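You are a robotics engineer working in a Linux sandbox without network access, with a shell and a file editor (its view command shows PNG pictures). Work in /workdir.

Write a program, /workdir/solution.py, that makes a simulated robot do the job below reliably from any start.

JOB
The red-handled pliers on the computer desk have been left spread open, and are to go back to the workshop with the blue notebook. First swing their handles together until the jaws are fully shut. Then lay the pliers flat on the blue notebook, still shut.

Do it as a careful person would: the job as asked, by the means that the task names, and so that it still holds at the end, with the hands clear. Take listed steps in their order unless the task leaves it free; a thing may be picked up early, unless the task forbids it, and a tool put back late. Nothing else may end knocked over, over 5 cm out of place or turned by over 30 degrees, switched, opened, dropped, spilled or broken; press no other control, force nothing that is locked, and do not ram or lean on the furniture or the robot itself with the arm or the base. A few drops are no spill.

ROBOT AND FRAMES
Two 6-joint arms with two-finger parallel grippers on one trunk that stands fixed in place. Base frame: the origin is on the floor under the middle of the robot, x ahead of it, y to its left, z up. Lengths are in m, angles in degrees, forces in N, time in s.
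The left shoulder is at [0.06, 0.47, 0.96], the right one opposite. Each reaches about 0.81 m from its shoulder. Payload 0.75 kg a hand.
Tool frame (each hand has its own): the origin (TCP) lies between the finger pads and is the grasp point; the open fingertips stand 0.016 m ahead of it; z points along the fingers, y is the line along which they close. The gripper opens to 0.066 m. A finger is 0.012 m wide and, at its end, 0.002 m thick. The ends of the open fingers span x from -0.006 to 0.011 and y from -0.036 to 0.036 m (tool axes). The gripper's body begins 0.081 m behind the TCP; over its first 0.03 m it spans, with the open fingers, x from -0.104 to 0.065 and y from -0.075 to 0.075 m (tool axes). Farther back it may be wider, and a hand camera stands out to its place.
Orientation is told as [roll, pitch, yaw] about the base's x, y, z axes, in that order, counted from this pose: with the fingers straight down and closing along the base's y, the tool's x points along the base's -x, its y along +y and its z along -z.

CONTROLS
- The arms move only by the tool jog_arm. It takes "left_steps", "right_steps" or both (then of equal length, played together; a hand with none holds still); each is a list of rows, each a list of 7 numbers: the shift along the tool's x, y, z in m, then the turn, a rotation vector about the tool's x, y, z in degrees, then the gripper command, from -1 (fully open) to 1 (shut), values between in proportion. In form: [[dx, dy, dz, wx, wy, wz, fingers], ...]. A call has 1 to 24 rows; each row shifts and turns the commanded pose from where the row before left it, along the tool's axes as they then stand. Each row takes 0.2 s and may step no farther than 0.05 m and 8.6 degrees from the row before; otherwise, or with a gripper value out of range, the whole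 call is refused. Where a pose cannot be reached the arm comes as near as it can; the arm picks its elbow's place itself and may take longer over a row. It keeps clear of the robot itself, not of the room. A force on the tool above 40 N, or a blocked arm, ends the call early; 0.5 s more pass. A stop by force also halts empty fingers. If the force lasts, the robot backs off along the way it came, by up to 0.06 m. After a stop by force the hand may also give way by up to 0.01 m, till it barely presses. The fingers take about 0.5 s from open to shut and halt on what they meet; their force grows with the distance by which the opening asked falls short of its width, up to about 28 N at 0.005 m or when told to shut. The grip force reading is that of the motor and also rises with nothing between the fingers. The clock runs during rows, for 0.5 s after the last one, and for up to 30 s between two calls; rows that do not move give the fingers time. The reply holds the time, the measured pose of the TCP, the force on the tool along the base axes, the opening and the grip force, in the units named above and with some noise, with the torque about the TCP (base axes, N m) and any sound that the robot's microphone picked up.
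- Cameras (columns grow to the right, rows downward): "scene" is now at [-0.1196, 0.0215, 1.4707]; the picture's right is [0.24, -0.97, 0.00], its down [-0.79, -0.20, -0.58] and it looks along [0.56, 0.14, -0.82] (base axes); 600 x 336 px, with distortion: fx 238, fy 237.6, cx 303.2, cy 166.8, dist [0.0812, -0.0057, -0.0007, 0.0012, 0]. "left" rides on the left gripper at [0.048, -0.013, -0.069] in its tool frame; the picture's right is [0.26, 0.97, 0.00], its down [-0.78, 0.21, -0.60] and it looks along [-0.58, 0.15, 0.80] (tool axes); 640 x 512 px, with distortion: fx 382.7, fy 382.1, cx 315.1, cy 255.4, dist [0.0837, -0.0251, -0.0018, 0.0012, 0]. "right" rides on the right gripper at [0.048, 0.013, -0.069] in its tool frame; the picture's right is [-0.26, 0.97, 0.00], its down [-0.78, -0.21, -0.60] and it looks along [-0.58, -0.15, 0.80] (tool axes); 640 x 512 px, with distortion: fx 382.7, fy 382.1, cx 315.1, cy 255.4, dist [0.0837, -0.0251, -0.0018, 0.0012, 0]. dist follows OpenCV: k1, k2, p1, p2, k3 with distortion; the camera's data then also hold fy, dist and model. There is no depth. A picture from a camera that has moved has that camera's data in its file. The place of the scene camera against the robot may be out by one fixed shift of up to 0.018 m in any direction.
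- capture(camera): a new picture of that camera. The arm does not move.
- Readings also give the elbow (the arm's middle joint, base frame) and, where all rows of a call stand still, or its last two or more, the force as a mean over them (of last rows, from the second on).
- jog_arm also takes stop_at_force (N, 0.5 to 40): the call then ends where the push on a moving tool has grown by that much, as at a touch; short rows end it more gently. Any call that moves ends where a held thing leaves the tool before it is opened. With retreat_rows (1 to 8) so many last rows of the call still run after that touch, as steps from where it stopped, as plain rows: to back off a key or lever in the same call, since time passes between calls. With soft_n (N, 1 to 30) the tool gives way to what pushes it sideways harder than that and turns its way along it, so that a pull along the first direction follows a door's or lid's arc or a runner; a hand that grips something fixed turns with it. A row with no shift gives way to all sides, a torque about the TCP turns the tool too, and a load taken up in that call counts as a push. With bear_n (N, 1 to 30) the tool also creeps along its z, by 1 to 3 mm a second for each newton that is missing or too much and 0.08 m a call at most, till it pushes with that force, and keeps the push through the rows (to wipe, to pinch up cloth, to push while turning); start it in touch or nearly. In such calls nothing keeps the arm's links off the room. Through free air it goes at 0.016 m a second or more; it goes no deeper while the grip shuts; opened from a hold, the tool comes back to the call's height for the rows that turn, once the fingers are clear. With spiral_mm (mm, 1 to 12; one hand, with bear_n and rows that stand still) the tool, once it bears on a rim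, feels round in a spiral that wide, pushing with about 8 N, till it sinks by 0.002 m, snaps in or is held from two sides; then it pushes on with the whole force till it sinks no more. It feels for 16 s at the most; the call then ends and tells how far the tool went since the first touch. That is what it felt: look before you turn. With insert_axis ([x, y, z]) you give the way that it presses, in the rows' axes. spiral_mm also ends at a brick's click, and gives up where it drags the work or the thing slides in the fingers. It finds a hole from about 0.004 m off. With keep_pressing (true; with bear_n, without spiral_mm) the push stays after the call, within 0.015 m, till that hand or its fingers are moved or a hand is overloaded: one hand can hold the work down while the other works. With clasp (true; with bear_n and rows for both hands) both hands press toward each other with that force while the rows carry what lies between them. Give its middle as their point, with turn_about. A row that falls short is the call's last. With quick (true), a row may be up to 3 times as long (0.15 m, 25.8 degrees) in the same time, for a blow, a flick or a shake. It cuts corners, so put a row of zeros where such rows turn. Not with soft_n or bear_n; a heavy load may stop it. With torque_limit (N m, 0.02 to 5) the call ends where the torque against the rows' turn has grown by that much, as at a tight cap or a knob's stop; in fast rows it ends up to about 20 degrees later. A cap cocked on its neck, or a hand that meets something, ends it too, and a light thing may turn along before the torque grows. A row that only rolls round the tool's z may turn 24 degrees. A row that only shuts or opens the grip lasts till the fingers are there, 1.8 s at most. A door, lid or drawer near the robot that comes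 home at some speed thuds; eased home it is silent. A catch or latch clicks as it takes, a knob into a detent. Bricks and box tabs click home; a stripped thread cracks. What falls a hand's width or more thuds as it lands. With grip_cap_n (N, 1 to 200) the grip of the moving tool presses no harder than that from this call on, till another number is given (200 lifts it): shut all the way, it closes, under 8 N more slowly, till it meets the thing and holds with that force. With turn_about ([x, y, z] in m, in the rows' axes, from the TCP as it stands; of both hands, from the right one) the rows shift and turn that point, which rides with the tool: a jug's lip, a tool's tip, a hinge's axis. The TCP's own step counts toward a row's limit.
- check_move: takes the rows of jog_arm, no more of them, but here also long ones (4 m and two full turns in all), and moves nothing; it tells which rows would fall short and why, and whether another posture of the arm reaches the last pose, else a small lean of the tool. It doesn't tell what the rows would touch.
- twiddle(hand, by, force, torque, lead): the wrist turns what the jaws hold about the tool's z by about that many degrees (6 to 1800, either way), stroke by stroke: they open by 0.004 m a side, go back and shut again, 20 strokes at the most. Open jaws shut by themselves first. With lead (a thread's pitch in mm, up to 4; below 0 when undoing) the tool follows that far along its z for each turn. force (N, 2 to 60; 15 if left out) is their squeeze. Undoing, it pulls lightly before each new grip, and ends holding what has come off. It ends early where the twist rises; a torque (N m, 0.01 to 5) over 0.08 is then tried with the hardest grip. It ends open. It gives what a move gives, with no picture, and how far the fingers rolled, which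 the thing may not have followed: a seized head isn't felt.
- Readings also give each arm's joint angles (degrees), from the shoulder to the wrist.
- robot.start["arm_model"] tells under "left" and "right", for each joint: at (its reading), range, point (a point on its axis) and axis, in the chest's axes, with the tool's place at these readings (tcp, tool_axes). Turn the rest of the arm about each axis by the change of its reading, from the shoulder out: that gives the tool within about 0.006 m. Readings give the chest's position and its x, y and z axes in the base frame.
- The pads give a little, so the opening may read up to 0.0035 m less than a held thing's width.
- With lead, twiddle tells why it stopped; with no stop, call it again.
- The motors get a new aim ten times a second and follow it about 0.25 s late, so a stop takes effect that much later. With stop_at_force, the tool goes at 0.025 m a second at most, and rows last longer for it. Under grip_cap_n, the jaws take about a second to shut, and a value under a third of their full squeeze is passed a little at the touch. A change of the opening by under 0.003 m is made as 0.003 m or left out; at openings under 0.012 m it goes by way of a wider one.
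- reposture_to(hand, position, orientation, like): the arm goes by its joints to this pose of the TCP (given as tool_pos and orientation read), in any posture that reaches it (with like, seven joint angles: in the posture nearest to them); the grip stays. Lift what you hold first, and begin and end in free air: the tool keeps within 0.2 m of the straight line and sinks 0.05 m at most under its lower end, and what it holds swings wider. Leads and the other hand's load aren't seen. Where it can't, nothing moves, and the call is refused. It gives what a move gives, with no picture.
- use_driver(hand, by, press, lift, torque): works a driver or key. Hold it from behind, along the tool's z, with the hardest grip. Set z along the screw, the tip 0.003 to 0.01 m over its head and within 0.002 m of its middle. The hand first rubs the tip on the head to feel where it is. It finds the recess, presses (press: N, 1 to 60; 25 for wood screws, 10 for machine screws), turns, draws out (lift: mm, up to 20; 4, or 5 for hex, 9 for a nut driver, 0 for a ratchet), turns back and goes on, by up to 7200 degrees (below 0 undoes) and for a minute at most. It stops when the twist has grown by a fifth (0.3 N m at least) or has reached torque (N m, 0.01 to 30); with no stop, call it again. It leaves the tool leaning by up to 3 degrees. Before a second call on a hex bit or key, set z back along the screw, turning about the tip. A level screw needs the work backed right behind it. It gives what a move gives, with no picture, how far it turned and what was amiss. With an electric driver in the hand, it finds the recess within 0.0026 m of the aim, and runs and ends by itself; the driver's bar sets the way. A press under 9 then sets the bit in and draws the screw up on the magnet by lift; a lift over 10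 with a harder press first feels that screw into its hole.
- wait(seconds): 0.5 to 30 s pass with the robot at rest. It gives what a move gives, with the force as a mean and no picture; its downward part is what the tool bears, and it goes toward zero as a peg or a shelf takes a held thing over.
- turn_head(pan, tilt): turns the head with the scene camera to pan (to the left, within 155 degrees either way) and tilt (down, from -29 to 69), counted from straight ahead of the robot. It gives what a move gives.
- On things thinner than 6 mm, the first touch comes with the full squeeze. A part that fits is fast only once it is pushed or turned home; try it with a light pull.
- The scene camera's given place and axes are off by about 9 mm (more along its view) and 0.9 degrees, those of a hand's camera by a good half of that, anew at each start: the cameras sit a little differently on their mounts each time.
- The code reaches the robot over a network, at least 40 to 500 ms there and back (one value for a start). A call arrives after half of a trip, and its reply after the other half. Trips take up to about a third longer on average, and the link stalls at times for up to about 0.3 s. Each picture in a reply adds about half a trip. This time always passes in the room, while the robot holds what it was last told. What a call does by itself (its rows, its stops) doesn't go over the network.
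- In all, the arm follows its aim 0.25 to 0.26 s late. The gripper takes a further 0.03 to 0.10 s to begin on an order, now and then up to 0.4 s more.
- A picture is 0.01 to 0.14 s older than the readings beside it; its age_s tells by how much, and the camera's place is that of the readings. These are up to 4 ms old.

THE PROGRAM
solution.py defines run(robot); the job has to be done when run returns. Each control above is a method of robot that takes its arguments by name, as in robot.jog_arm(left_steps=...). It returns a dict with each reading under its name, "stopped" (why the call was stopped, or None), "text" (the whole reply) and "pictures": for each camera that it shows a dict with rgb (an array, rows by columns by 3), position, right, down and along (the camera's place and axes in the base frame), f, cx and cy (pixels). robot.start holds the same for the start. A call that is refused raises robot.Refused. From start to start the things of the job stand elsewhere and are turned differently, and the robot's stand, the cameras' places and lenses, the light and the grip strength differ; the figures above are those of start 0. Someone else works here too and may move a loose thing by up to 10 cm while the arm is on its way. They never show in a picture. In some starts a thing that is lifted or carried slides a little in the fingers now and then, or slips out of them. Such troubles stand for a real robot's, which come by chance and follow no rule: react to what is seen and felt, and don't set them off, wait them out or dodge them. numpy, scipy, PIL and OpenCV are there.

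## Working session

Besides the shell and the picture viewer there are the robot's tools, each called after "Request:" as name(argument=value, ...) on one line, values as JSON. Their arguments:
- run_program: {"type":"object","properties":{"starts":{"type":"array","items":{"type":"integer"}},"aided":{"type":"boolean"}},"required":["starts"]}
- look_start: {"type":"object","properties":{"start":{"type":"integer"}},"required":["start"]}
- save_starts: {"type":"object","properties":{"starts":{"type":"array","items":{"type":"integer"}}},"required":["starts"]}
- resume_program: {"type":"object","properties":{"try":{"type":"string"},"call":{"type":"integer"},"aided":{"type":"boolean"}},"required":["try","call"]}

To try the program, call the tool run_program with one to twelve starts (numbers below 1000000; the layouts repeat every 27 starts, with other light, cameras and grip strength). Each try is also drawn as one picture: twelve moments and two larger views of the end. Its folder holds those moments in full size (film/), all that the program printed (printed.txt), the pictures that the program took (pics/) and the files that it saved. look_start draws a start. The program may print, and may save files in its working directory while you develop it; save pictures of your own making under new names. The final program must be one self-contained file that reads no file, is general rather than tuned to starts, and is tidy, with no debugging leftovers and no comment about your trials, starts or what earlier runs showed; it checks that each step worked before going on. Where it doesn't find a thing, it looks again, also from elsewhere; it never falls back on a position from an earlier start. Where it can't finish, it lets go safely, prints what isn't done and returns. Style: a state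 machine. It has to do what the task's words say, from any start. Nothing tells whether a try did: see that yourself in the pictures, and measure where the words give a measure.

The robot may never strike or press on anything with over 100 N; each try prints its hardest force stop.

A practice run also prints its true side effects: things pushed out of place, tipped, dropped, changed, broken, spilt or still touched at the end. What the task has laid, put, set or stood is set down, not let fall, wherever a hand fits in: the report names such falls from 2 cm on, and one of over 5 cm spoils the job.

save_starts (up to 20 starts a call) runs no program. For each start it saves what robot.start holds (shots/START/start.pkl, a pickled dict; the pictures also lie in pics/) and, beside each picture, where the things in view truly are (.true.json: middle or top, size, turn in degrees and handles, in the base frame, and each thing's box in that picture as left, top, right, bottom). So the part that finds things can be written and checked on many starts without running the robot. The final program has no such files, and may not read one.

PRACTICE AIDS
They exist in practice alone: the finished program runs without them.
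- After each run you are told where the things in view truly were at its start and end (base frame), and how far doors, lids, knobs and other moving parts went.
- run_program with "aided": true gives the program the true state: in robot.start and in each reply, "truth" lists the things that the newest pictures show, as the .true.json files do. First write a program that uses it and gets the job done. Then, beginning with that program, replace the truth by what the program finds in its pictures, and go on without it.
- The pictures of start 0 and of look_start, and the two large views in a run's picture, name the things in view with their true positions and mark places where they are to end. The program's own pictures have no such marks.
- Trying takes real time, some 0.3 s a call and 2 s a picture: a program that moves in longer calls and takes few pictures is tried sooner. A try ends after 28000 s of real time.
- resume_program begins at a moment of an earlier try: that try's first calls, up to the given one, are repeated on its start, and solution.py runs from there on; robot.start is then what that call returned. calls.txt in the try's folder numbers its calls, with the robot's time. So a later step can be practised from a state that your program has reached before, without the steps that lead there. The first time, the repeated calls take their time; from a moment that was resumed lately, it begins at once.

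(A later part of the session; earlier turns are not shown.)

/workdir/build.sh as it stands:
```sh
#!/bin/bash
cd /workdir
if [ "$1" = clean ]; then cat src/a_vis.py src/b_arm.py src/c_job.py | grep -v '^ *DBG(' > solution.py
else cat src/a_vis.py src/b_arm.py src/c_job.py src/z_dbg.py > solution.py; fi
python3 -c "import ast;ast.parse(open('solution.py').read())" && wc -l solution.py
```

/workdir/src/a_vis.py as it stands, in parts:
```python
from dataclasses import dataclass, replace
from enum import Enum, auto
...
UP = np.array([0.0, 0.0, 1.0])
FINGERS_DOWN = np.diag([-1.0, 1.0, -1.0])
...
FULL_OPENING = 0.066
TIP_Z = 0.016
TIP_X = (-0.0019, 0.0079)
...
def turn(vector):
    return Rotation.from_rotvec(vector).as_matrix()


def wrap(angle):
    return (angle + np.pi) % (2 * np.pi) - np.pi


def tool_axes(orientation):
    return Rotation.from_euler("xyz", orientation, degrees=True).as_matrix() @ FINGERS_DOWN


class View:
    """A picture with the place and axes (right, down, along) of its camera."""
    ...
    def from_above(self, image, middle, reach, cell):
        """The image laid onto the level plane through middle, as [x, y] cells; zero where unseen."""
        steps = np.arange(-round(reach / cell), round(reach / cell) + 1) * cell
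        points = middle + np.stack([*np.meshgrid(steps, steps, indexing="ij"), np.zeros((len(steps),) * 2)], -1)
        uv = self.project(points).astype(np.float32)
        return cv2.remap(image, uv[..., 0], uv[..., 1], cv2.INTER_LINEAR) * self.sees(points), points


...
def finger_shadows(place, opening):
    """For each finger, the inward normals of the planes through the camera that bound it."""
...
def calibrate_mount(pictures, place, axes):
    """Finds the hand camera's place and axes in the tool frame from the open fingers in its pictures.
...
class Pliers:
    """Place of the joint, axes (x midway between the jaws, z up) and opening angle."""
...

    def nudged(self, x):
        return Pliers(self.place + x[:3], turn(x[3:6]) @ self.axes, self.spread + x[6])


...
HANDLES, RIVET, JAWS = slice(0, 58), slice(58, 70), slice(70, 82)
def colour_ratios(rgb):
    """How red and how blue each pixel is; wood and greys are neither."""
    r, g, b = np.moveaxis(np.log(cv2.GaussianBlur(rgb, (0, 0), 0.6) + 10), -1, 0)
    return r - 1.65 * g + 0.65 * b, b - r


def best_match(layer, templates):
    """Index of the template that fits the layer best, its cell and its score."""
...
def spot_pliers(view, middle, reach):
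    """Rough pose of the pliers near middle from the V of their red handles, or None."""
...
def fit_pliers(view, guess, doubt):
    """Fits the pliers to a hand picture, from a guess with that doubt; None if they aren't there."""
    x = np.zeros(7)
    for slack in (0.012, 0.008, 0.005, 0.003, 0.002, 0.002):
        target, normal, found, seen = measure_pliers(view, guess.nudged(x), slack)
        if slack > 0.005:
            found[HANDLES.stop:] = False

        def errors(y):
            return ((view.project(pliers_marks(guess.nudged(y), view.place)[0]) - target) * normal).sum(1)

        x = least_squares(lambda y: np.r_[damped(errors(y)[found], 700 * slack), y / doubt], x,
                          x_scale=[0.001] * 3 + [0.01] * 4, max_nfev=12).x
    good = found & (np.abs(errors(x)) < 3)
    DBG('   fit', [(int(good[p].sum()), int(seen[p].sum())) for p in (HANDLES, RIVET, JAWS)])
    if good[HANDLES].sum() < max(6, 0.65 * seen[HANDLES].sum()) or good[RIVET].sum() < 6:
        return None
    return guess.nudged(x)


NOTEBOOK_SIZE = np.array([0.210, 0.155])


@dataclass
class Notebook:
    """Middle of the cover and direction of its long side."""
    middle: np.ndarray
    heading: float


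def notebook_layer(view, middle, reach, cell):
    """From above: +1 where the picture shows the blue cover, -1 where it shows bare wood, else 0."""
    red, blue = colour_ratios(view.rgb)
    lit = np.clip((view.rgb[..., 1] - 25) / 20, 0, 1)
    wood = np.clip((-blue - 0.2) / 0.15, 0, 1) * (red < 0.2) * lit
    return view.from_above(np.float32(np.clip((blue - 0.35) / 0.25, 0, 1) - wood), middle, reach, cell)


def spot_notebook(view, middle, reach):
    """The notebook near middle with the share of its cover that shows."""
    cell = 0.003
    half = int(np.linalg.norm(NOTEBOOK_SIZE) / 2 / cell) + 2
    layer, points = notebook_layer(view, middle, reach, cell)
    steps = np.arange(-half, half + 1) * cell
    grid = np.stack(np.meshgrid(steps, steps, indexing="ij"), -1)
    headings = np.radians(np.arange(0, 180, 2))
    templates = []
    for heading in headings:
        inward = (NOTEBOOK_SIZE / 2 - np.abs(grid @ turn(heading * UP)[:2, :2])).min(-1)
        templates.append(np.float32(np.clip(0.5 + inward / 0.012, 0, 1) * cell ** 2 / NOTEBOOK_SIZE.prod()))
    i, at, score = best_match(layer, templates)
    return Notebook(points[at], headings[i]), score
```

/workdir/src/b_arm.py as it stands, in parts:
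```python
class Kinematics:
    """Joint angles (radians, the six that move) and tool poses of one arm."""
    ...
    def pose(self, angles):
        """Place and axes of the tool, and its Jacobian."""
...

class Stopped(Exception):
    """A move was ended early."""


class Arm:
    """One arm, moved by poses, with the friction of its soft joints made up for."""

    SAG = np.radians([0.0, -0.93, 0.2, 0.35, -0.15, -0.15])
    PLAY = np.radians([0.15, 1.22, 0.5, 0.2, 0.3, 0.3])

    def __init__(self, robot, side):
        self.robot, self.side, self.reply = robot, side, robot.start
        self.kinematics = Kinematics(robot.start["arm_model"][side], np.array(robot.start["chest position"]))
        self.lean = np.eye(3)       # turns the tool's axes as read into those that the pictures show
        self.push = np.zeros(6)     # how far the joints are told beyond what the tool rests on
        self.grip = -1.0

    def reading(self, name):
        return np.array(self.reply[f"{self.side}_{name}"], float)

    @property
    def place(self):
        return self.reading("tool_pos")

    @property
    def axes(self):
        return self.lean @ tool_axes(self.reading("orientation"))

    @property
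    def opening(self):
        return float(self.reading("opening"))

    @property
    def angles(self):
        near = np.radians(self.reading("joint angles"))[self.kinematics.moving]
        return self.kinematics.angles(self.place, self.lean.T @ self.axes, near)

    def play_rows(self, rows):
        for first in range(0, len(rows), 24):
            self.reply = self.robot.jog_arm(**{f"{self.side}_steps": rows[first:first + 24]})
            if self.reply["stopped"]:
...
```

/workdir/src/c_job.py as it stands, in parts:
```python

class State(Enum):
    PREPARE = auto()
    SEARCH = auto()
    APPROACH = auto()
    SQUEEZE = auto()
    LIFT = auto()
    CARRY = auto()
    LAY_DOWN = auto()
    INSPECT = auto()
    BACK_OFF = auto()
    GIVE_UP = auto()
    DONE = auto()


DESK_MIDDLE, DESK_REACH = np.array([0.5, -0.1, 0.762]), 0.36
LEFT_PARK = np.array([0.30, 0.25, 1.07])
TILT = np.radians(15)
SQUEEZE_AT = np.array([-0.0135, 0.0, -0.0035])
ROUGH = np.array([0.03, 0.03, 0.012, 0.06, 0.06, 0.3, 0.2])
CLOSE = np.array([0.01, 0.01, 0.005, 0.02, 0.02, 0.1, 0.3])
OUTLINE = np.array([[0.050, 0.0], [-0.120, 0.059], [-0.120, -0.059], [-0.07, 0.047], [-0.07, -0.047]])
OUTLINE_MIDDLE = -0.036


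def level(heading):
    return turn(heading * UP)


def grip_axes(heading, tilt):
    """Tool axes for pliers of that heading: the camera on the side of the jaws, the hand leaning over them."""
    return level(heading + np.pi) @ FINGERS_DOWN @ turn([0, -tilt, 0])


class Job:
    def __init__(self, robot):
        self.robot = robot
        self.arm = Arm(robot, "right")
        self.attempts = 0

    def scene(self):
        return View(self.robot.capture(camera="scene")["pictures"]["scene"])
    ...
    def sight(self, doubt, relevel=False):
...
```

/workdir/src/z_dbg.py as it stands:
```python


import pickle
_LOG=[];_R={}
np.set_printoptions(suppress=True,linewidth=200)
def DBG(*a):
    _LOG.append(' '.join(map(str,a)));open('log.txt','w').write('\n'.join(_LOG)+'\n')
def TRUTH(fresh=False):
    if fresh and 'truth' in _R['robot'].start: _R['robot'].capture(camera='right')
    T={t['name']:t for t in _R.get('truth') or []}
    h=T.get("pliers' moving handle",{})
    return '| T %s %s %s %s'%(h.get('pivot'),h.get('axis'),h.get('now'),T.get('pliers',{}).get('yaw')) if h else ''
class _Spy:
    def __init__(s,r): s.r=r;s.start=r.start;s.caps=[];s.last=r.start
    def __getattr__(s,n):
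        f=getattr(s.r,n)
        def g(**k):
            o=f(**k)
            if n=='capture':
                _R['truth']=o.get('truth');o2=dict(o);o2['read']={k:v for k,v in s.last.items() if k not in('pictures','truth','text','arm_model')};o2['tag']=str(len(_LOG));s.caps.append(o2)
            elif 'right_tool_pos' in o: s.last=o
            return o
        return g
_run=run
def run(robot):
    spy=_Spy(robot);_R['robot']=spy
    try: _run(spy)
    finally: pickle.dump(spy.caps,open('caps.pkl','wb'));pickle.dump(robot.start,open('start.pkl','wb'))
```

```bash
cd /workdir && cp -r src work/src_v1 && python3 - <<'EOF'
import re
s=open('src/b_arm.py').read()
head=s[:s.index('class Stopped')]
new=head+'''class Stopped(Exception):
    """A move was ended early."""


class Arm:
    """One arm, moved by poses, with the sag and the friction of its soft joints made up for."""

    SAG = np.radians([0.0, -0.93, 0.2, 0.35, -0.15, -0.15])
    PLAY = np.radians([0.15, 1.22, 0.5, 0.2, 0.3, 0.3])

    def __init__(self, robot, side):
        self.robot, self.side, self.reply = robot, side, robot.start
        self.kinematics = Kinematics(robot.start["arm_model"][side], np.array(robot.start["chest position"]))
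        self.lean = np.eye(3)       # turns the tool's axes as read into those that the pictures show
        self.sag, self.play = self.SAG, self.PLAY
        self.aim = self.angles      # the joint angles as commanded
        self.grip = -1.0

    def reading(self, name):
        return np.array(self.reply[f"{self.side}_{name}"], float)

    @property
    def place(self):
        return self.reading("tool_pos")

    @property
    def axes(self):
        return self.lean @ tool_axes(self.reading("orientation"))

    @property
    def opening(self):
        return float(self.reading("opening"))

    @property
    def angles(self):
        near = np.radians(self.reading("joint angles"))[self.kinematics.moving]
        return self.kinematics.angles(self.place, self.lean.T @ self.axes, near)

    def play_rows(self, rows):
        for first in range(0, len(rows), 24):
            self.reply = self.robot.jog_arm(**{f"{self.side}_steps": rows[first:first + 24]})
            if self.reply["stopped"]:
                self.aim = self.angles + self.sag
                raise Stopped(self.reply["stopped"])

    def move(self, place, axes, pace=0.025, touching=False):
        """Goes straight to the pose, by at most pace a row. A move in free air refines sag and play."""
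        start, facing, angles = self.place, self.axes, self.angles
        DBG(_M.append([angles]) or '')
        twist = Rotation.from_matrix(axes @ facing.T).as_rotvec()
        count = int(max(np.linalg.norm(place - start) / pace, np.linalg.norm(twist) / (5 * pace))) + 1
        aims, way = [self.aim], np.zeros(6)
        for part in np.linspace(0, 1, count + 1)[1:]:
            reached = self.kinematics.angles(start + part * (place - start),
                                             self.lean.T @ turn(part * twist) @ facing, angles)
            way = np.clip(way + (reached - angles) / np.radians(0.1), -1, 1)
            angles = reached
            aims.append(angles + self.sag + self.play * way)
        aims += [aims[-1]] * 3 + [angles + self.sag]
        poses = [self.kinematics.pose(aim)[:2] for aim in aims]
        rows = []
        for (here, along), (there, next_along) in zip(poses, poses[1:]):
            spin = Rotation.from_matrix(along.T @ next_along).as_rotvec()
            parts = int(max(np.linalg.norm(there - here) / 0.048, np.degrees(np.linalg.norm(spin)) / 8.4)) + 1
            for i in range(parts):
                shift = (there - here) @ along @ turn(spin * i / parts) / parts
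                rows.append([*map(float, shift), *map(float, np.degrees(spin) / parts), self.grip])
        self.aim = aims[-1]
        self.play_rows(rows)
        DBG(_M[-1].extend([angles, self.angles, way, self.sag, self.play, touching, self.side, count, self.grip]) or '')
        if not touching:
            miss = angles - self.angles
            self.sag = self.sag + 0.55 * miss
            self.play = np.clip(self.play + 0.35 * miss * way, 0, 1.5 * self.PLAY + 0.003)
        DBG('   move', place.round(3), 'off', ((self.place - place) * 1000).round(1), np.degrees(Rotation.from_matrix(self.axes @ axes.T).as_rotvec()).round(1))

    def settle(self, place, axes, within, pace=0.025):
        """Goes to the pose and corrects until the reading is that near."""
        for _ in range(4):
            self.move(place, axes, pace)
            if np.linalg.norm(self.place - place) < within:
                return

    def set_opening(self, opening, rows=1):
        """Moves the fingers to that opening, evenly over so many rows."""
        grips = np.linspace(1 - 2 * self.opening / FULL_OPENING, 1 - 2 * opening / FULL_OPENING, rows + 1)[1:]
        self.grip = float(np.clip(grips[-1], -1, 1))
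        self.play_rows([[0.0] * 6 + [float(g)] for g in np.clip([*grips, self.grip, self.grip], -1, 1)])
'''
open('src/b_arm.py','w').write(new)

v=open('src/a_vis.py').read()
v=v.replace('''    if good[HANDLES].sum() < max(6, 0.65 * seen[HANDLES].sum()) or good[RIVET].sum() < 6:''','''    if good.sum() < max(14, 0.65 * seen.sum()) or good[RIVET].sum() < 6:''')
i=v.index('NOTEBOOK_SIZE = ')
v=v[:i]+'''NOTEBOOK_SIZE = np.array([0.210, 0.155])


@dataclass
class Notebook:
    """Middle of the cover and direction of its long side."""
    middle: np.ndarray
    heading: float

    def margin(self, points):
        """How far inside the cover's edge the points lie, seen from above."""
        local = (points[..., :2] - self.middle[:2]) @ level(self.heading)[:2, :2]
        return (NOTEBOOK_SIZE / 2 - np.abs(local)).min(-1)


def spot_notebook(view, middle, reach, known=None):
    """The notebook near middle and the share of its cover that shows; the known one unless another fits clearly better."""
    cell = 0.003
    red, blue = colour_ratios(view.rgb)
    wood = np.clip((-blue - 0.2) / 0.15, 0, 1) * (red < 0.2) * np.clip((view.rgb[..., 1] - 25) / 20, 0, 1)
    layer, points = view.from_above(np.float32(np.clip((blue - 0.35) / 0.25, 0, 1) - wood), middle, reach, cell)

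    def cover(notebook, at):
        return np.float32(np.clip(0.5 + notebook.margin(at) / 0.012, 0, 1) * cell ** 2 / NOTEBOOK_SIZE.prod())

    half = int(np.linalg.norm(NOTEBOOK_SIZE) / 2 / cell) + 2
    steps = np.arange(-half, half + 1) * cell
    grid = np.stack(np.meshgrid(steps, steps, indexing="ij"), -1)
    headings = np.radians(np.arange(0, 180, 2))
    i, at, score = best_match(layer, [cover(Notebook(np.zeros(3), heading), grid) for heading in headings])
    DBG('  notebook', points[at].round(3), np.degrees(headings[i]).round(), round(score, 3), known and (known.middle.round(3), round(float(np.sum(layer * cover(known, points))), 3)))
    if known is not None and np.sum(layer * cover(known, points)) > score - 0.04:
        return known, score
    return Notebook(points[at], headings[i]), score
'''
v=v.replace('''def wrap(angle):''','''def level(heading):
    return turn(heading * UP)


def wrap(angle):''')
open('src/a_vis.py','w').write(v)

open('src/c_job.py','w').write('''

class State(Enum):
    PREPARE = auto()
    SEARCH = auto()
    SURVEY = auto()
    SHUT = auto()
    GRASP = auto()
    LIFT = auto()
    CARRY = auto()
    LAY_DOWN = auto()
    BACK_OFF = auto()
    GIVE_UP = auto()
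    DONE = auto()


MOST_VISITS = {State.SEARCH: 8, State.SURVEY: 40, State.SHUT: 8, State.GRASP: 12, State.CARRY: 20, State.BACK_OFF: 12}

DESK_MIDDLE, DESK_REACH = np.array([0.5, -0.1, 0.762]), 0.36
LEFT_PARK, RIGHT_PARK = np.array([0.30, 0.25, 1.07]), np.array([0.36, -0.40, 1.02])
HEAD_LOOKOUTS = [(-10, 50), (-30, 50), (15, 50)]
HAND_LOOKOUTS = [(0.28, -0.20, 1.02), (0.42, -0.25, 1.02), (0.36, -0.05, 1.02)]

FLIPPED = level(np.pi) @ FINGERS_DOWN
ON_HANDLES, ON_JOINT = np.array([-0.0085, 0.0, -0.005]), np.array([0.0, 0.0, -0.0045])
BEFORE_JAWS = np.array([0.05, 0.0, 0.0])
SHUT_TILT, CARRY_TILT = 0.0, np.radians(15)
TILTS = np.radians(np.arange(-15, 31, 2.5))
ROUGH = np.array([0.03, 0.03, 0.012, 0.06, 0.06, 0.3, 0.2])
CLOSE = np.array([0.01, 0.01, 0.005, 0.02, 0.02, 0.1, 0.3])
OUTLINE = np.array([[0.050, 0.0, 0], [-0.120, 0.059, 0], [-0.120, -0.059, 0], [-0.07, 0.047, 0], [-0.07, -0.047, 0]])
OUTLINE_MIDDLE = -0.036
SHUT_WITHIN = np.radians(2)
MOST_LEAN = np.radians(7)
REST_HEIGHT = 0.009


class Job:
    def __init__(self, robot):
        self.robot = robot
        self.arm = Arm(robot, "right")
        self.mount = None           # the hand camera's place and axes in the tool frame
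        self.scene_shift = None     # from where the scene camera sees things to where the hand finds them
        self.pliers = self.notebook = None
        self.held = None            # the pliers in the tool frame, while they are in the fingers
        self.lowest = np.inf        # the least height at which the joint has lain
        self.shut_seen = self.laid = False

    # Looking

    def scene_view(self):
        picture = self.robot.capture(camera="scene")["pictures"]["scene"]
        return View(picture, np.array(picture["position"]) + (0 if self.scene_shift is None else self.scene_shift))

    def hand_view(self, picture=None):
        picture = picture or self.robot.capture(camera="right")["pictures"]["right"]
        place, axes = self.arm.place, self.arm.axes
        shadows = [planes @ axes.T for planes in finger_shadows(self.mount[0], self.arm.opening)]
        return View(picture, place + axes @ self.mount[0], axes @ self.mount[1], shadows)

    def lookouts(self):
        """Views of the desk, each from another place."""
        yield self.scene_view()
        self.swing_to(RIGHT_PARK, FINGERS_DOWN)
        for pan, tilt in HEAD_LOOKOUTS:
            self.robot.turn_head(pan=pan, tilt=tilt)
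            yield self.scene_view()
        for place in HAND_LOOKOUTS:
            self.swing_to(np.array(place), FINGERS_DOWN)
            yield self.hand_view()

    def take_as_level(self, pliers):
        """Notes the pliers; their slant, up to MOST_LEAN, is put down to the reading of the tool."""
        lean = Rotation.from_matrix(turn(np.cross(pliers.axes[:, 2], UP)) @ self.arm.lean).as_rotvec()
        lean = turn(lean / max(1, np.linalg.norm(lean) / MOST_LEAN))
        righting, self.arm.lean = lean @ self.arm.lean.T, lean
        self.pliers = Pliers(self.arm.place + righting @ (pliers.place - self.arm.place), righting @ pliers.axes, pliers.spread)

    def track(self):
        """Measures the pliers anew; False if they aren't about where they were."""
        pliers = fit_pliers(self.hand_view(), self.pliers, CLOSE)
        DBG('  track', SHOW(self, pliers))
        if pliers is None or not pliers.near(self.pliers, 0.015):
            return False
        self.take_as_level(pliers)
        return True

    def in_hand(self):
        return Pliers(self.arm.place + self.arm.axes @ self.held.place, self.arm.axes @ self.held.axes, 0.0)

    def check_hold(self):
        """Measures how the pliers sit in the fingers; False if they don't sit there shut."""
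        self.pliers = self.in_hand()
        view = self.hand_view()
        for slide in (0, -0.005, 0.005, -0.01, 0.01):
            pliers = fit_pliers(view, replace(self.pliers, place=self.pliers.place + slide * self.pliers.axes[:, 0]), CLOSE)
            if pliers is not None:
                break
        DBG('  hold', self.arm.opening, self.arm.reading('grasp_force'), slide, SHOW(self, pliers))
        if pliers is None or self.arm.opening < 0.008 or pliers.spread > 2 * SHUT_WITHIN:
            return False
        self.pliers = pliers
        self.held = Pliers((pliers.place - self.arm.place) @ self.arm.axes, self.arm.axes.T @ pliers.axes, 0.0)
        return True

    def match_scene(self):
        """Sets the scene camera right by where it sees the pliers that the hand has just measured."""
        seen, score = spot_pliers(self.scene_view(), np.r_[self.pliers.place[:2], DESK_MIDDLE[2]], 0.2)
        shift = (self.pliers.place - seen.place) * [1, 1, 0]
        DBG('  match', shift.round(4), round(score, 2), np.degrees(seen.heading))
        if score > 0.7 and seen.near(self.pliers, 0.06):
            self.scene_shift = shift
            self.notebook.middle = self.notebook.middle + shift

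    # Moving

    def bearing(self, place):
        reach = place - self.arm.kinematics.shoulder
        return np.arctan2(reach[1], reach[0])

    def slack(self, place, axes):
        """How much farther the wrist could reach than that pose needs."""
        kinematics = self.arm.kinematics
        return kinematics.stretch - np.linalg.norm(place - kinematics.hand_length * axes[:, 2] - kinematics.shoulder, axis=-1)

    def roll(self, place, axes):
        return wrap(np.arctan2(-axes[0, 1], axes[1, 1]) - self.bearing(place))

    def swing_to(self, place, axes, pace=0.025):
        """Moves to the pose, turning about the vertical the way that the wrist allows."""
        start, facing = self.arm.place, self.arm.axes
        angle = self.roll(place, axes) - self.roll(start, facing) + self.bearing(place) - self.bearing(start)
        if abs(angle) > 2.5:
            self.arm.move((start + place) / 2, level(angle / 2) @ facing, pace)
        self.arm.move(place, axes, pace)

    def pose_over(self, spot, back, tilt):
        """Tool pose with the fingertips so far back from a spot of the pliers, tilted as near to tilt as reach allows.

        The camera is on the side of the jaws, and a positive tilt leans the hand over them."""
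        tips = self.pliers.place + self.pliers.axes @ spot
        roll = self.roll(tips, self.pliers.axes @ FLIPPED)
        square = level(np.clip(roll, -2.93, 2.93) - roll) @ self.pliers.axes @ FLIPPED
        poses = [(tips - axes @ [np.mean(TIP_X), 0, TIP_Z + back], axes) for axes in square @ turn(np.outer(TILTS, [0, -1, 0]))]
        cost = np.abs(TILTS - tilt) + 50 * np.array([max(0, 0.015 - self.slack(*pose)) for pose in poses])
        return poses[cost.argmin()]

    def straddle(self, spot, tilt):
        """Brings the open fingers down on both sides of that spot of the pliers, by sight."""
        self.arm.move(*self.pose_over(spot + [0.025, 0, 0], 0.045, tilt))
        if not self.track():
            return False
        self.arm.settle(*self.pose_over(spot, 0.022, tilt), within=0.003)
        if not self.track():
            return False
        for _ in range(3):
            self.arm.settle(*self.pose_over(spot, 0, tilt), within=0.0018, pace=0.008)
            if not self.track():
                return False
            DBG('  residual', ((self.pose_over(spot, 0, tilt)[0] - self.arm.place) @ self.pliers.axes * 1000).round(1))
            if np.linalg.norm(self.pose_over(spot, 0, tilt)[0] - self.arm.place) < 0.003:
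                return True
        return False

    def set_down(self):
        """Lowers what is held till something bears it; False if nothing does."""
        start, axes = self.arm.place, self.arm.axes
        for depth in np.arange(0.012, 0.06, 0.005):
            self.arm.move(start - depth * UP, axes, pace=0.005, touching=True)
            DBG('    ', TRUTH(True))
            if self.arm.place[2] - (start[2] - depth) > 0.005:
                self.arm.move(self.arm.place, self.arm.axes, touching=True)
                return True
        return False

    def let_go(self):
        """Opens the fingers and draws them straight back."""
        if self.held is not None:
            self.pliers, self.held = self.in_hand(), None
        if self.arm.opening < 0.055:
            self.arm.set_opening(0.055, rows=5)
        self.arm.move(self.arm.place - 0.04 * self.arm.axes[:, 2], self.arm.axes, pace=0.01)
        self.arm.set_opening(FULL_OPENING)

    def plan_spot(self):
        """Tool pose that has the pliers level over the notebook, well inside its edges and within reach."""
        steps = np.arange(-0.06, 0.0601, 0.004)
        shifts = np.stack(np.meshgrid(steps, steps, [0.0]), -1).reshape(-1, 3)
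        middles = np.r_[self.notebook.middle[:2], self.carry_height] + shifts
        best = (np.inf, None, None)
        for heading in self.bearing(self.notebook.middle) + np.pi + np.radians(np.arange(-100, 101, 4)):
            joints = middles - OUTLINE_MIDDLE * level(heading)[:, 0]
            axes = level(heading) @ self.held.axes.T
            places = joints - axes @ self.held.place
            margin = self.notebook.margin(joints[:, None] + OUTLINE @ level(heading).T).min(1)
            slack = self.slack(places, axes)
            cost = (0.15 * np.linalg.norm(shifts, axis=1) - margin
                    + 0.5 * np.maximum(0.03 - slack, 0) + 10 * np.maximum(0.012 - slack, 0))
            i = cost.argmin()
            if cost[i] < best[0]:
                best = (cost[i], places[i], axes)
                DBG(_R.update(plan=(joints[i].round(3), np.degrees(heading).round(), margin[i].round(3), slack[i].round(3))) or '')
        DBG('  plan', *_R['plan'])
        return best[1:]

    # States

    def prepare(self):
        left = Arm(self.robot, "left")
        left.move(LEFT_PARK, FINGERS_DOWN)
        pictures = [self.robot.start["pictures"]["right"]]
        given, axes = View(pictures[0]), self.arm.axes
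        nominal = (given.place - self.arm.place) @ axes, axes.T @ given.axes
        *self.mount, share = calibrate_mount(pictures, *nominal)
        for place in HAND_LOOKOUTS:
            DBG('mount', ((self.mount[0] - nominal[0]) @ nominal[1]).round(4), share)
            if share > 0.8:
                break
            self.swing_to(np.array(place), FINGERS_DOWN)
            pictures.append(self.robot.capture(camera="right")["pictures"]["right"])
            *self.mount, share = calibrate_mount(pictures, *nominal)
        return State.SEARCH

    def search(self):
        pliers = notebook = None
        for view in self.lookouts():
            seen, score = spot_pliers(view, DESK_MIDDLE, DESK_REACH)
            DBG('  scene', seen.place.round(3), np.degrees(seen.heading), round(score, 2))
            pliers = seen if score > 0.6 else pliers
            seen, score = spot_notebook(view, DESK_MIDDLE, DESK_REACH)
            notebook = seen if score > 0.45 else notebook
            if pliers and notebook:
                self.pliers, self.notebook = pliers, notebook
                return State.SURVEY
        return State.GIVE_UP

    def survey(self):
        self.swing_to(*self.pose_over(BEFORE_JAWS, 0.12, 0.0))
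        view = self.hand_view()
        expected = self.pliers
        guess, score = spot_pliers(view, expected.place, 0.2)
        if score < 0.3:
            return State.SEARCH
        pliers = fit_pliers(view, guess, ROUGH)
        DBG('  survey', round(score, 2), SHOW(self, pliers))
        if pliers is None:
            self.pliers = guess
            return State.SURVEY
        self.take_as_level(pliers)
        if not pliers.near(expected, 0.04):
            return State.SURVEY
        if self.scene_shift is None:
            self.match_scene()
        self.shut_seen = pliers.spread < SHUT_WITHIN
        if not self.shut_seen:
            return State.SHUT
        if self.laid:
            notebook, score = spot_notebook(self.hand_view(view.picture), self.pliers.place - REST_HEIGHT * UP, 0.25)
            margin = notebook.margin(self.pliers.place + OUTLINE @ self.pliers.axes.T).min()
            DBG('  margin', round(margin, 4))
            if score > 0.3 and margin > -0.008:
                return State.DONE
        return State.GRASP

    def shut(self):
        self.laid = False
        if not self.straddle(ON_HANDLES, SHUT_TILT):
            return State.BACK_OFF
        for opening in (0.052, 0.046, 0.040, 0.034, 0.028, 0.022):
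            self.arm.set_opening(opening, rows=3)
            DBG('  squeeze', self.arm.opening, self.arm.reading('grasp_force'), self.arm.place, TRUTH(True))
        self.let_go()
        return State.SURVEY

    def grasp(self):
        self.laid = False
        if not self.straddle(ON_JOINT, CARRY_TILT):
            return State.BACK_OFF
        self.arm.set_opening(0.0, rows=12)
        self.held = Pliers((self.pliers.place - self.arm.place) @ self.arm.axes, self.arm.axes.T @ self.pliers.axes, 0.0)
        return State.LIFT if self.check_hold() else State.BACK_OFF

    def lift(self):
        rest = self.pliers.place[2]
        self.lowest = min(self.lowest, rest)
        self.carry_height = max(self.lowest + 0.03, rest + 0.018)
        self.arm.settle(self.arm.place + (self.carry_height - rest) * UP, self.arm.axes, within=0.004, pace=0.01)
        return State.CARRY if self.check_hold() else State.BACK_OFF

    def carry(self):
        place, axes = self.plan_spot()
        if np.linalg.norm(place - self.arm.place) > 0.08:
            self.swing_to(self.arm.place + 0.65 * (place - self.arm.place), axes)
        self.arm.settle(place, axes, within=0.004, pace=0.015)
        if not self.check_hold():
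            return State.BACK_OFF
        notebook, score = spot_notebook(self.scene_view(), self.notebook.middle, 0.3, self.notebook)
        if notebook is not self.notebook:
            self.notebook = notebook
            return State.CARRY
        return State.LAY_DOWN

    def lay_down(self):
        if not self.set_down():
            return State.BACK_OFF
        self.let_go()
        self.laid = True
        return State.SURVEY

    def back_off(self):
        if self.held is not None and self.arm.opening > 0.008:
            self.set_down()
        self.let_go()
        self.pliers.place[2] = min(self.pliers.place[2], self.lowest + 0.005)
        return State.SURVEY

    def give_up(self):
        print("not done")
        return State.DONE


def run(robot):
    job = Job(robot)
    state, visits = State.PREPARE, Counter()
    while state is not State.DONE:
        visits[state] += 1
        if visits[state] > MOST_VISITS.get(state, np.inf):
            state = State.GIVE_UP
        DBG(state, job.arm.reply['time'])
        try:
            state = getattr(job, state.name.lower())()
        except (Stopped, robot.Refused) as stop:
            DBG('STOPPED', stop)
            state = State.BACK_OFF
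''')
v=open('src/a_vis.py').read()
v=v.replace('from dataclasses','from collections import Counter\nfrom dataclasses')
v=v.replace('''    def nudged(self, x):''','''    def near(self, other, distance):
        return np.linalg.norm(self.place - other.place) < distance and abs(wrap(self.heading - other.heading)) < 0.35

    def nudged(self, x):''')
open('src/a_vis.py','w').write(v)

d=open('src/z_dbg.py').read()
d=d.replace("_LOG=[];_R={}","_LOG=[];_R={};_M=[]")
d=d.replace("def DBG(*a):\n","def SHOW(j,p):\n    if p is None: return 'NONE '+TRUTH()\n    return '%s h%.1f z%s s%.1f tool%s lean%s %s'%(p.place.round(4),np.degrees(p.heading),p.axes[:2,2].round(3),np.degrees(p.spread),((p.place-j.arm.place)@j.arm.axes*1000).round(1),np.degrees(Rotation.from_matrix(j.arm.lean).as_rotvec()).round(1),TRUTH())\ndef DBG(*a):\n    if a==('',): return\n")
d=d.replace("s.r=r;s.start=r.start;","s.r=r;s.Refused=r.Refused;s.start=r.start;")
d=d.replace("pickle.dump(robot.start,open('start.pkl','wb'))","pickle.dump(robot.start,open('start.pkl','wb'));pickle.dump(_M,open('moves.pkl','wb'))")
open('src/z_dbg.py','w').write(d)
EOF
./build.sh
```

```text
870 solution.py
```

Request:
run_program(starts=[5,0,12], aided=true)

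```text
start 5: the program ran to its end; ended at 86 s after 62 calls; force stops 0; side effects: none; picture: runs/009_start5/film.png
truly, at the start (base frame, m): pliers' moving handle middle [0.46, -0.116, 0.762], turned to 24.9 degrees (shut 0.0, open 25.0); pliers middle [0.385, -0.114, 0.764], turned 90.0 degrees; notebook middle [0.603, -0.125, 0.756], turned 0.0 degrees; computer mouse middle [0.3, -0.21, 0.77], turned 0.0 degrees; loose cable tie middle [0.298, -0.071, 0.754]; keyboard enter key middle [0.374, 0.211, 0.774], slid to -0.0 (shut 0.0, open 0.003); loose cable tie middle [0.438, -0.025, 0.754]; loose data lead middle [0.458, 0.184, 0.778]; mouse mat middle [0.359, -0.13, 0.751], turned 0.0 degrees; computer keyboard middle [0.363, 0.263, 0.765], turned -92.0 degrees; video plug middle [0.503, 0.187, 0.758], turned -30.0 degrees; computer monitor plug middle [0.825, -0.15, 0.87], turned -90.0 degrees
truly, at the end (base frame, m): pliers' moving handle middle [0.58, -0.109, 0.772], turned to 0.0 degrees (shut 0.0, open 25.0); pliers middle [0.63, -0.138, 0.772], turned -101.0 degrees; notebook middle [0.603, -0.125, 0.756], turned 0.0 degrees; computer monitor plug middle [0.825, -0.15, 0.87], turned -90.0 degrees; monitor power button middle [0.701, -0.02, 0.809], slid to -0.0 (shut 0.0, open 0.003); computer monitor cord middle [0.782, -0.053, 0.778]; loose cable tie middle [0.438, -0.025, 0.754]; mouse mat middle [0.359, -0.13, 0.751], turned 0.0 degrees; keyboard enter key middle [0.374, 0.211, 0.774], slid to -0.0 (shut 0.0, open 0.003); computer mouse middle [0.3, -0.21, 0.77], turned 0.0 degrees; computer keyboard middle [0.363, 0.263, 0.765], turned -92.0 degrees; loose data lead middle [0.458, 0.184, 0.778]; loose cable tie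 middle [0.299, -0.071, 0.754]; keyboard F3 key middle [0.445, 0.402, 0.777], slid to -0.0 (shut 0.0, open 0.003); keyboard F2 key middle [0.445, 0.422, 0.777], slid to -0.0 (shut 0.0, open 0.003); keyboard F1 key middle [0.446, 0.443, 0.777], slid to -0.0 (shut 0.0, open 0.003)
truly, parts that move: pliers' moving handle turns from 0 (shut) to 25 (open) degrees: 24.9 at the start, -0 to 24.9 on the way, 0 at the end; keyboard enter key slides from 0 (shut) to 3 (open) mm: -0 at the start, -0 to -0 on the way, -0 at the end; keyboard F3 key slides from 0 (shut) to 3 (open) mm: -0 at the start, -0 to -0 on the way, -0 at the end; keyboard F2 key slides from 0 (shut) to 3 (open) mm: -0 at the start, -0 to -0 on the way, -0 at the end; keyboard F1 key slides from 0 (shut) to 3 (open) mm: -0 at the start, -0 to -0 on the way, -0 at the end; keyboard escape key slides from 0 (shut) to 3 (open) mm: -0 at the start, -0 to -0 on the way, -0 at the end; monitor power button slides from 0 (shut) to 3 (open) mm: -0 at the start, -0 to -0 on the way, -0 at the end; desk upper drawer slides from 0 (shut) to 362 (open) mm: 0 at the start, 0 to 0 on the way, 0 at the end

start 0: the program ran to its end; ended at 90 s after 59 calls; force stops 0; side effects: none; picture: runs/009_start0/film.png
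truly, at the start (base frame, m): pliers' moving handle middle [0.46, -0.116, 0.762], turned to 24.9 degrees (shut 0.0, open 25.0); pliers middle [0.385, -0.114, 0.764], turned 90.0 degrees; notebook middle [0.629, -0.165, 0.756], turned -98.0 degrees; keyboard enter key middle [0.374, 0.211, 0.774], slid to -0.0 (shut 0.0, open 0.003); loose data lead middle [0.458, 0.184, 0.778]; loose cable tie middle [0.438, -0.025, 0.754]; loose cable tie middle [0.428, -0.078, 0.754]; computer keyboard middle [0.363, 0.263, 0.765], turned -92.0 degrees; video plug middle [0.503, 0.187, 0.758], turned -30.0 degrees; mouse mat middle [0.359, -0.13, 0.751], turned 0.0 degrees; computer mouse middle [0.3, -0.21, 0.77], turned 0.0 degrees; monitor power button middle [0.701, -0.02, 0.809], slid to -0.0 (shut 0.0, open 0.003); keyboard F3 key middle [0.445, 0.402, 0.777], slid to -0.0 (shut 0.0, open 0.003); computer monitor middle [0.709, 0.215, 0.932], turned -90.0 degrees; keyboard F2 key middle [0.445, 0.422, 0.777], slid to -0.0 (shut 0.0, open 0.003)
truly, at the end (base frame, m): pliers' moving handle middle [0.651, -0.141, 0.772], turned to -0.0 degrees (shut 0.0, open 25.0); pliers middle [0.623, -0.191, 0.772], turned 170.0 degrees; notebook middle [0.629, -0.165, 0.756], turned -98.0 degrees; loose cable tie middle [0.428, -0.078, 0.754]; loose cable tie middle [0.438, -0.025, 0.754]; monitor power button middle [0.701, -0.02, 0.809], slid to -0.0 (shut 0.0, open 0.003); mouse mat middle [0.359, -0.13, 0.751], turned 0.0 degrees; computer monitor plug middle [0.825, -0.15, 0.87], turned -90.0 degrees; computer mouse middle [0.3, -0.21, 0.77], turned 0.0 degrees; computer monitor cord middle [0.782, -0.053, 0.778]; computer power button middle [0.404, 0.547, 1.085], slid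 to -0.0 (shut 0.0, open 0.003); keyboard enter key middle [0.374, 0.211, 0.774], slid to -0.0 (shut 0.0, open 0.003); computer keyboard middle [0.363, 0.263, 0.765], turned -92.0 degrees; loose data lead middle [0.458, 0.184, 0.778]; keyboard F3 key middle [0.445, 0.402, 0.777], slid to -0.0 (shut 0.0, open 0.003); keyboard F2 key middle [0.445, 0.422, 0.777], slid to -0.0 (shut 0.0, open 0.003)
truly, parts that move: pliers' moving handle turns from 0 (shut) to 25 (open) degrees: 24.9 at the start, -0 to 24.9 on the way, -0 at the end; keyboard enter key slides from 0 (shut) to 3 (open) mm: -0 at the start, -0 to -0 on the way, -0 at the end; monitor power button slides from 0 (shut) to 3 (open) mm: -0 at the start, -0 to -0 on the way, -0 at the end; keyboard F3 key slides from 0 (shut) to 3 (open) mm: -0 at the start, -0 to -0 on the way, -0 at the end; keyboard F2 key slides from 0 (shut) to 3 (open) mm: -0 at the start, -0 to -0 on the way, -0 at the end; keyboard F1 key slides from 0 (shut) to 3 (open) mm: -0 at the start, -0 to -0 on the way, -0 at the end; keyboard escape key slides from 0 (shut) to 3 (open) mm: -0 at the start, -0 to -0 on the way, -0 at the end; computer power button slides from 0 (shut) to 3 (open) mm: -0 at the start, -0 to -0 on the way, -0 at the end

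start 12: the program ran to its end; ended at 143 s after 105 calls; force stops 0; side effects: none; picture: runs/009_start12/film.png
truly, at the start (base frame, m): pliers' moving handle middle [0.41, -0.166, 0.762], turned to 24.9 degrees (shut 0.0, open 25.0); pliers middle [0.335, -0.164, 0.764], turned 90.0 degrees; notebook middle [0.553, -0.175, 0.756], turned 0.0 degrees; loose data lead middle [0.408, 0.134, 0.778]; keyboard enter key middle [0.324, 0.161, 0.774], slid to -0.0 (shut 0.0, open 0.003); loose cable tie middle [0.388, -0.075, 0.754]; video plug middle [0.453, 0.137, 0.758], turned -30.0 degrees; loose cable tie middle [0.378, -0.128, 0.754]; computer keyboard middle [0.313, 0.213, 0.765], turned -92.0 degrees; mouse mat middle [0.309, -0.18, 0.751], turned 0.0 degrees; computer mouse middle [0.25, -0.26, 0.77], turned 0.0 degrees; monitor power button middle [0.651, -0.07, 0.809], slid to -0.0 (shut 0.0, open 0.003); computer monitor middle [0.659, 0.165, 0.932], turned -90.0 degrees; keyboard F3 key middle [0.395, 0.352, 0.777], slid to -0.0 (shut 0.0, open 0.003); keyboard F2 key middle [0.395, 0.372, 0.777], slid to -0.0 (shut 0.0, open 0.003); keyboard F1 key middle [0.396, 0.393, 0.777], slid to -0.0 (shut 0.0, open 0.003)
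truly, at the end (base frame, m): pliers' moving handle middle [0.536, -0.167, 0.772], turned to 0.0 degrees (shut 0.0, open 25.0); pliers middle [0.59, -0.188, 0.772], turned -92.0 degrees; notebook middle [0.553, -0.175, 0.756], turned 0.0 degrees; computer monitor plug middle [0.775, -0.2, 0.87], turned -90.0 degrees; monitor power button middle [0.651, -0.07, 0.809], slid to -0.0 (shut 0.0, open 0.003); computer monitor cord middle [0.732, -0.103, 0.778]; loose cable tie middle [0.378, -0.128, 0.754]; loose cable tie middle [0.388, -0.075, 0.754]; mouse mat middle [0.309, -0.18, 0.751], turned 0.0 degrees; keyboard enter key middle [0.324, 0.161, 0.774], slid to -0.0 (shut 0.0, open 0.003); computer keyboard middle [0.313, 0.213, 0.765], turned -92.0 degrees; keyboard F3 key middle [0.395, 0.352, 0.777], slid to -0.0 (shut 0.0, open 0.003); loose data lead middle [0.408, 0.134, 0.778]; keyboard F2 key middle [0.395, 0.372, 0.777], slid to -0.0 (shut 0.0, open 0.003); computer mouse middle [0.25, -0.26, 0.77], turned 0.0 degrees; keyboard F1 key middle [0.396, 0.393, 0.777], slid to -0.0 (shut 0.0, open 0.003)
truly, parts that move: pliers' moving handle turns from 0 (shut) to 25 (open) degrees: 24.9 at the start, -0 to 24.9 on the way, 0 at the end; keyboard enter key slides from 0 (shut) to 3 (open) mm: -0 at the start, -0 to -0 on the way, -0 at the end; monitor power button slides from 0 (shut) to 3 (open) mm: -0 at the start, -0 to -0 on the way, -0 at the end; keyboard F3 key slides from 0 (shut) to 3 (open) mm: -0 at the start, -0 to -0 on the way, -0 at the end; keyboard F2 key slides from 0 (shut) to 3 (open) mm: -0 at the start, -0 to -0 on the way, -0 at the end; keyboard F1 key slides from 0 (shut) to 3 (open) mm: -0 at the start, -0 to -0 on the way, -0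 at the end; keyboard escape key slides from 0 (shut) to 3 (open) mm: -0 at the start, -0 to -0 on the way, -0 at the end
```

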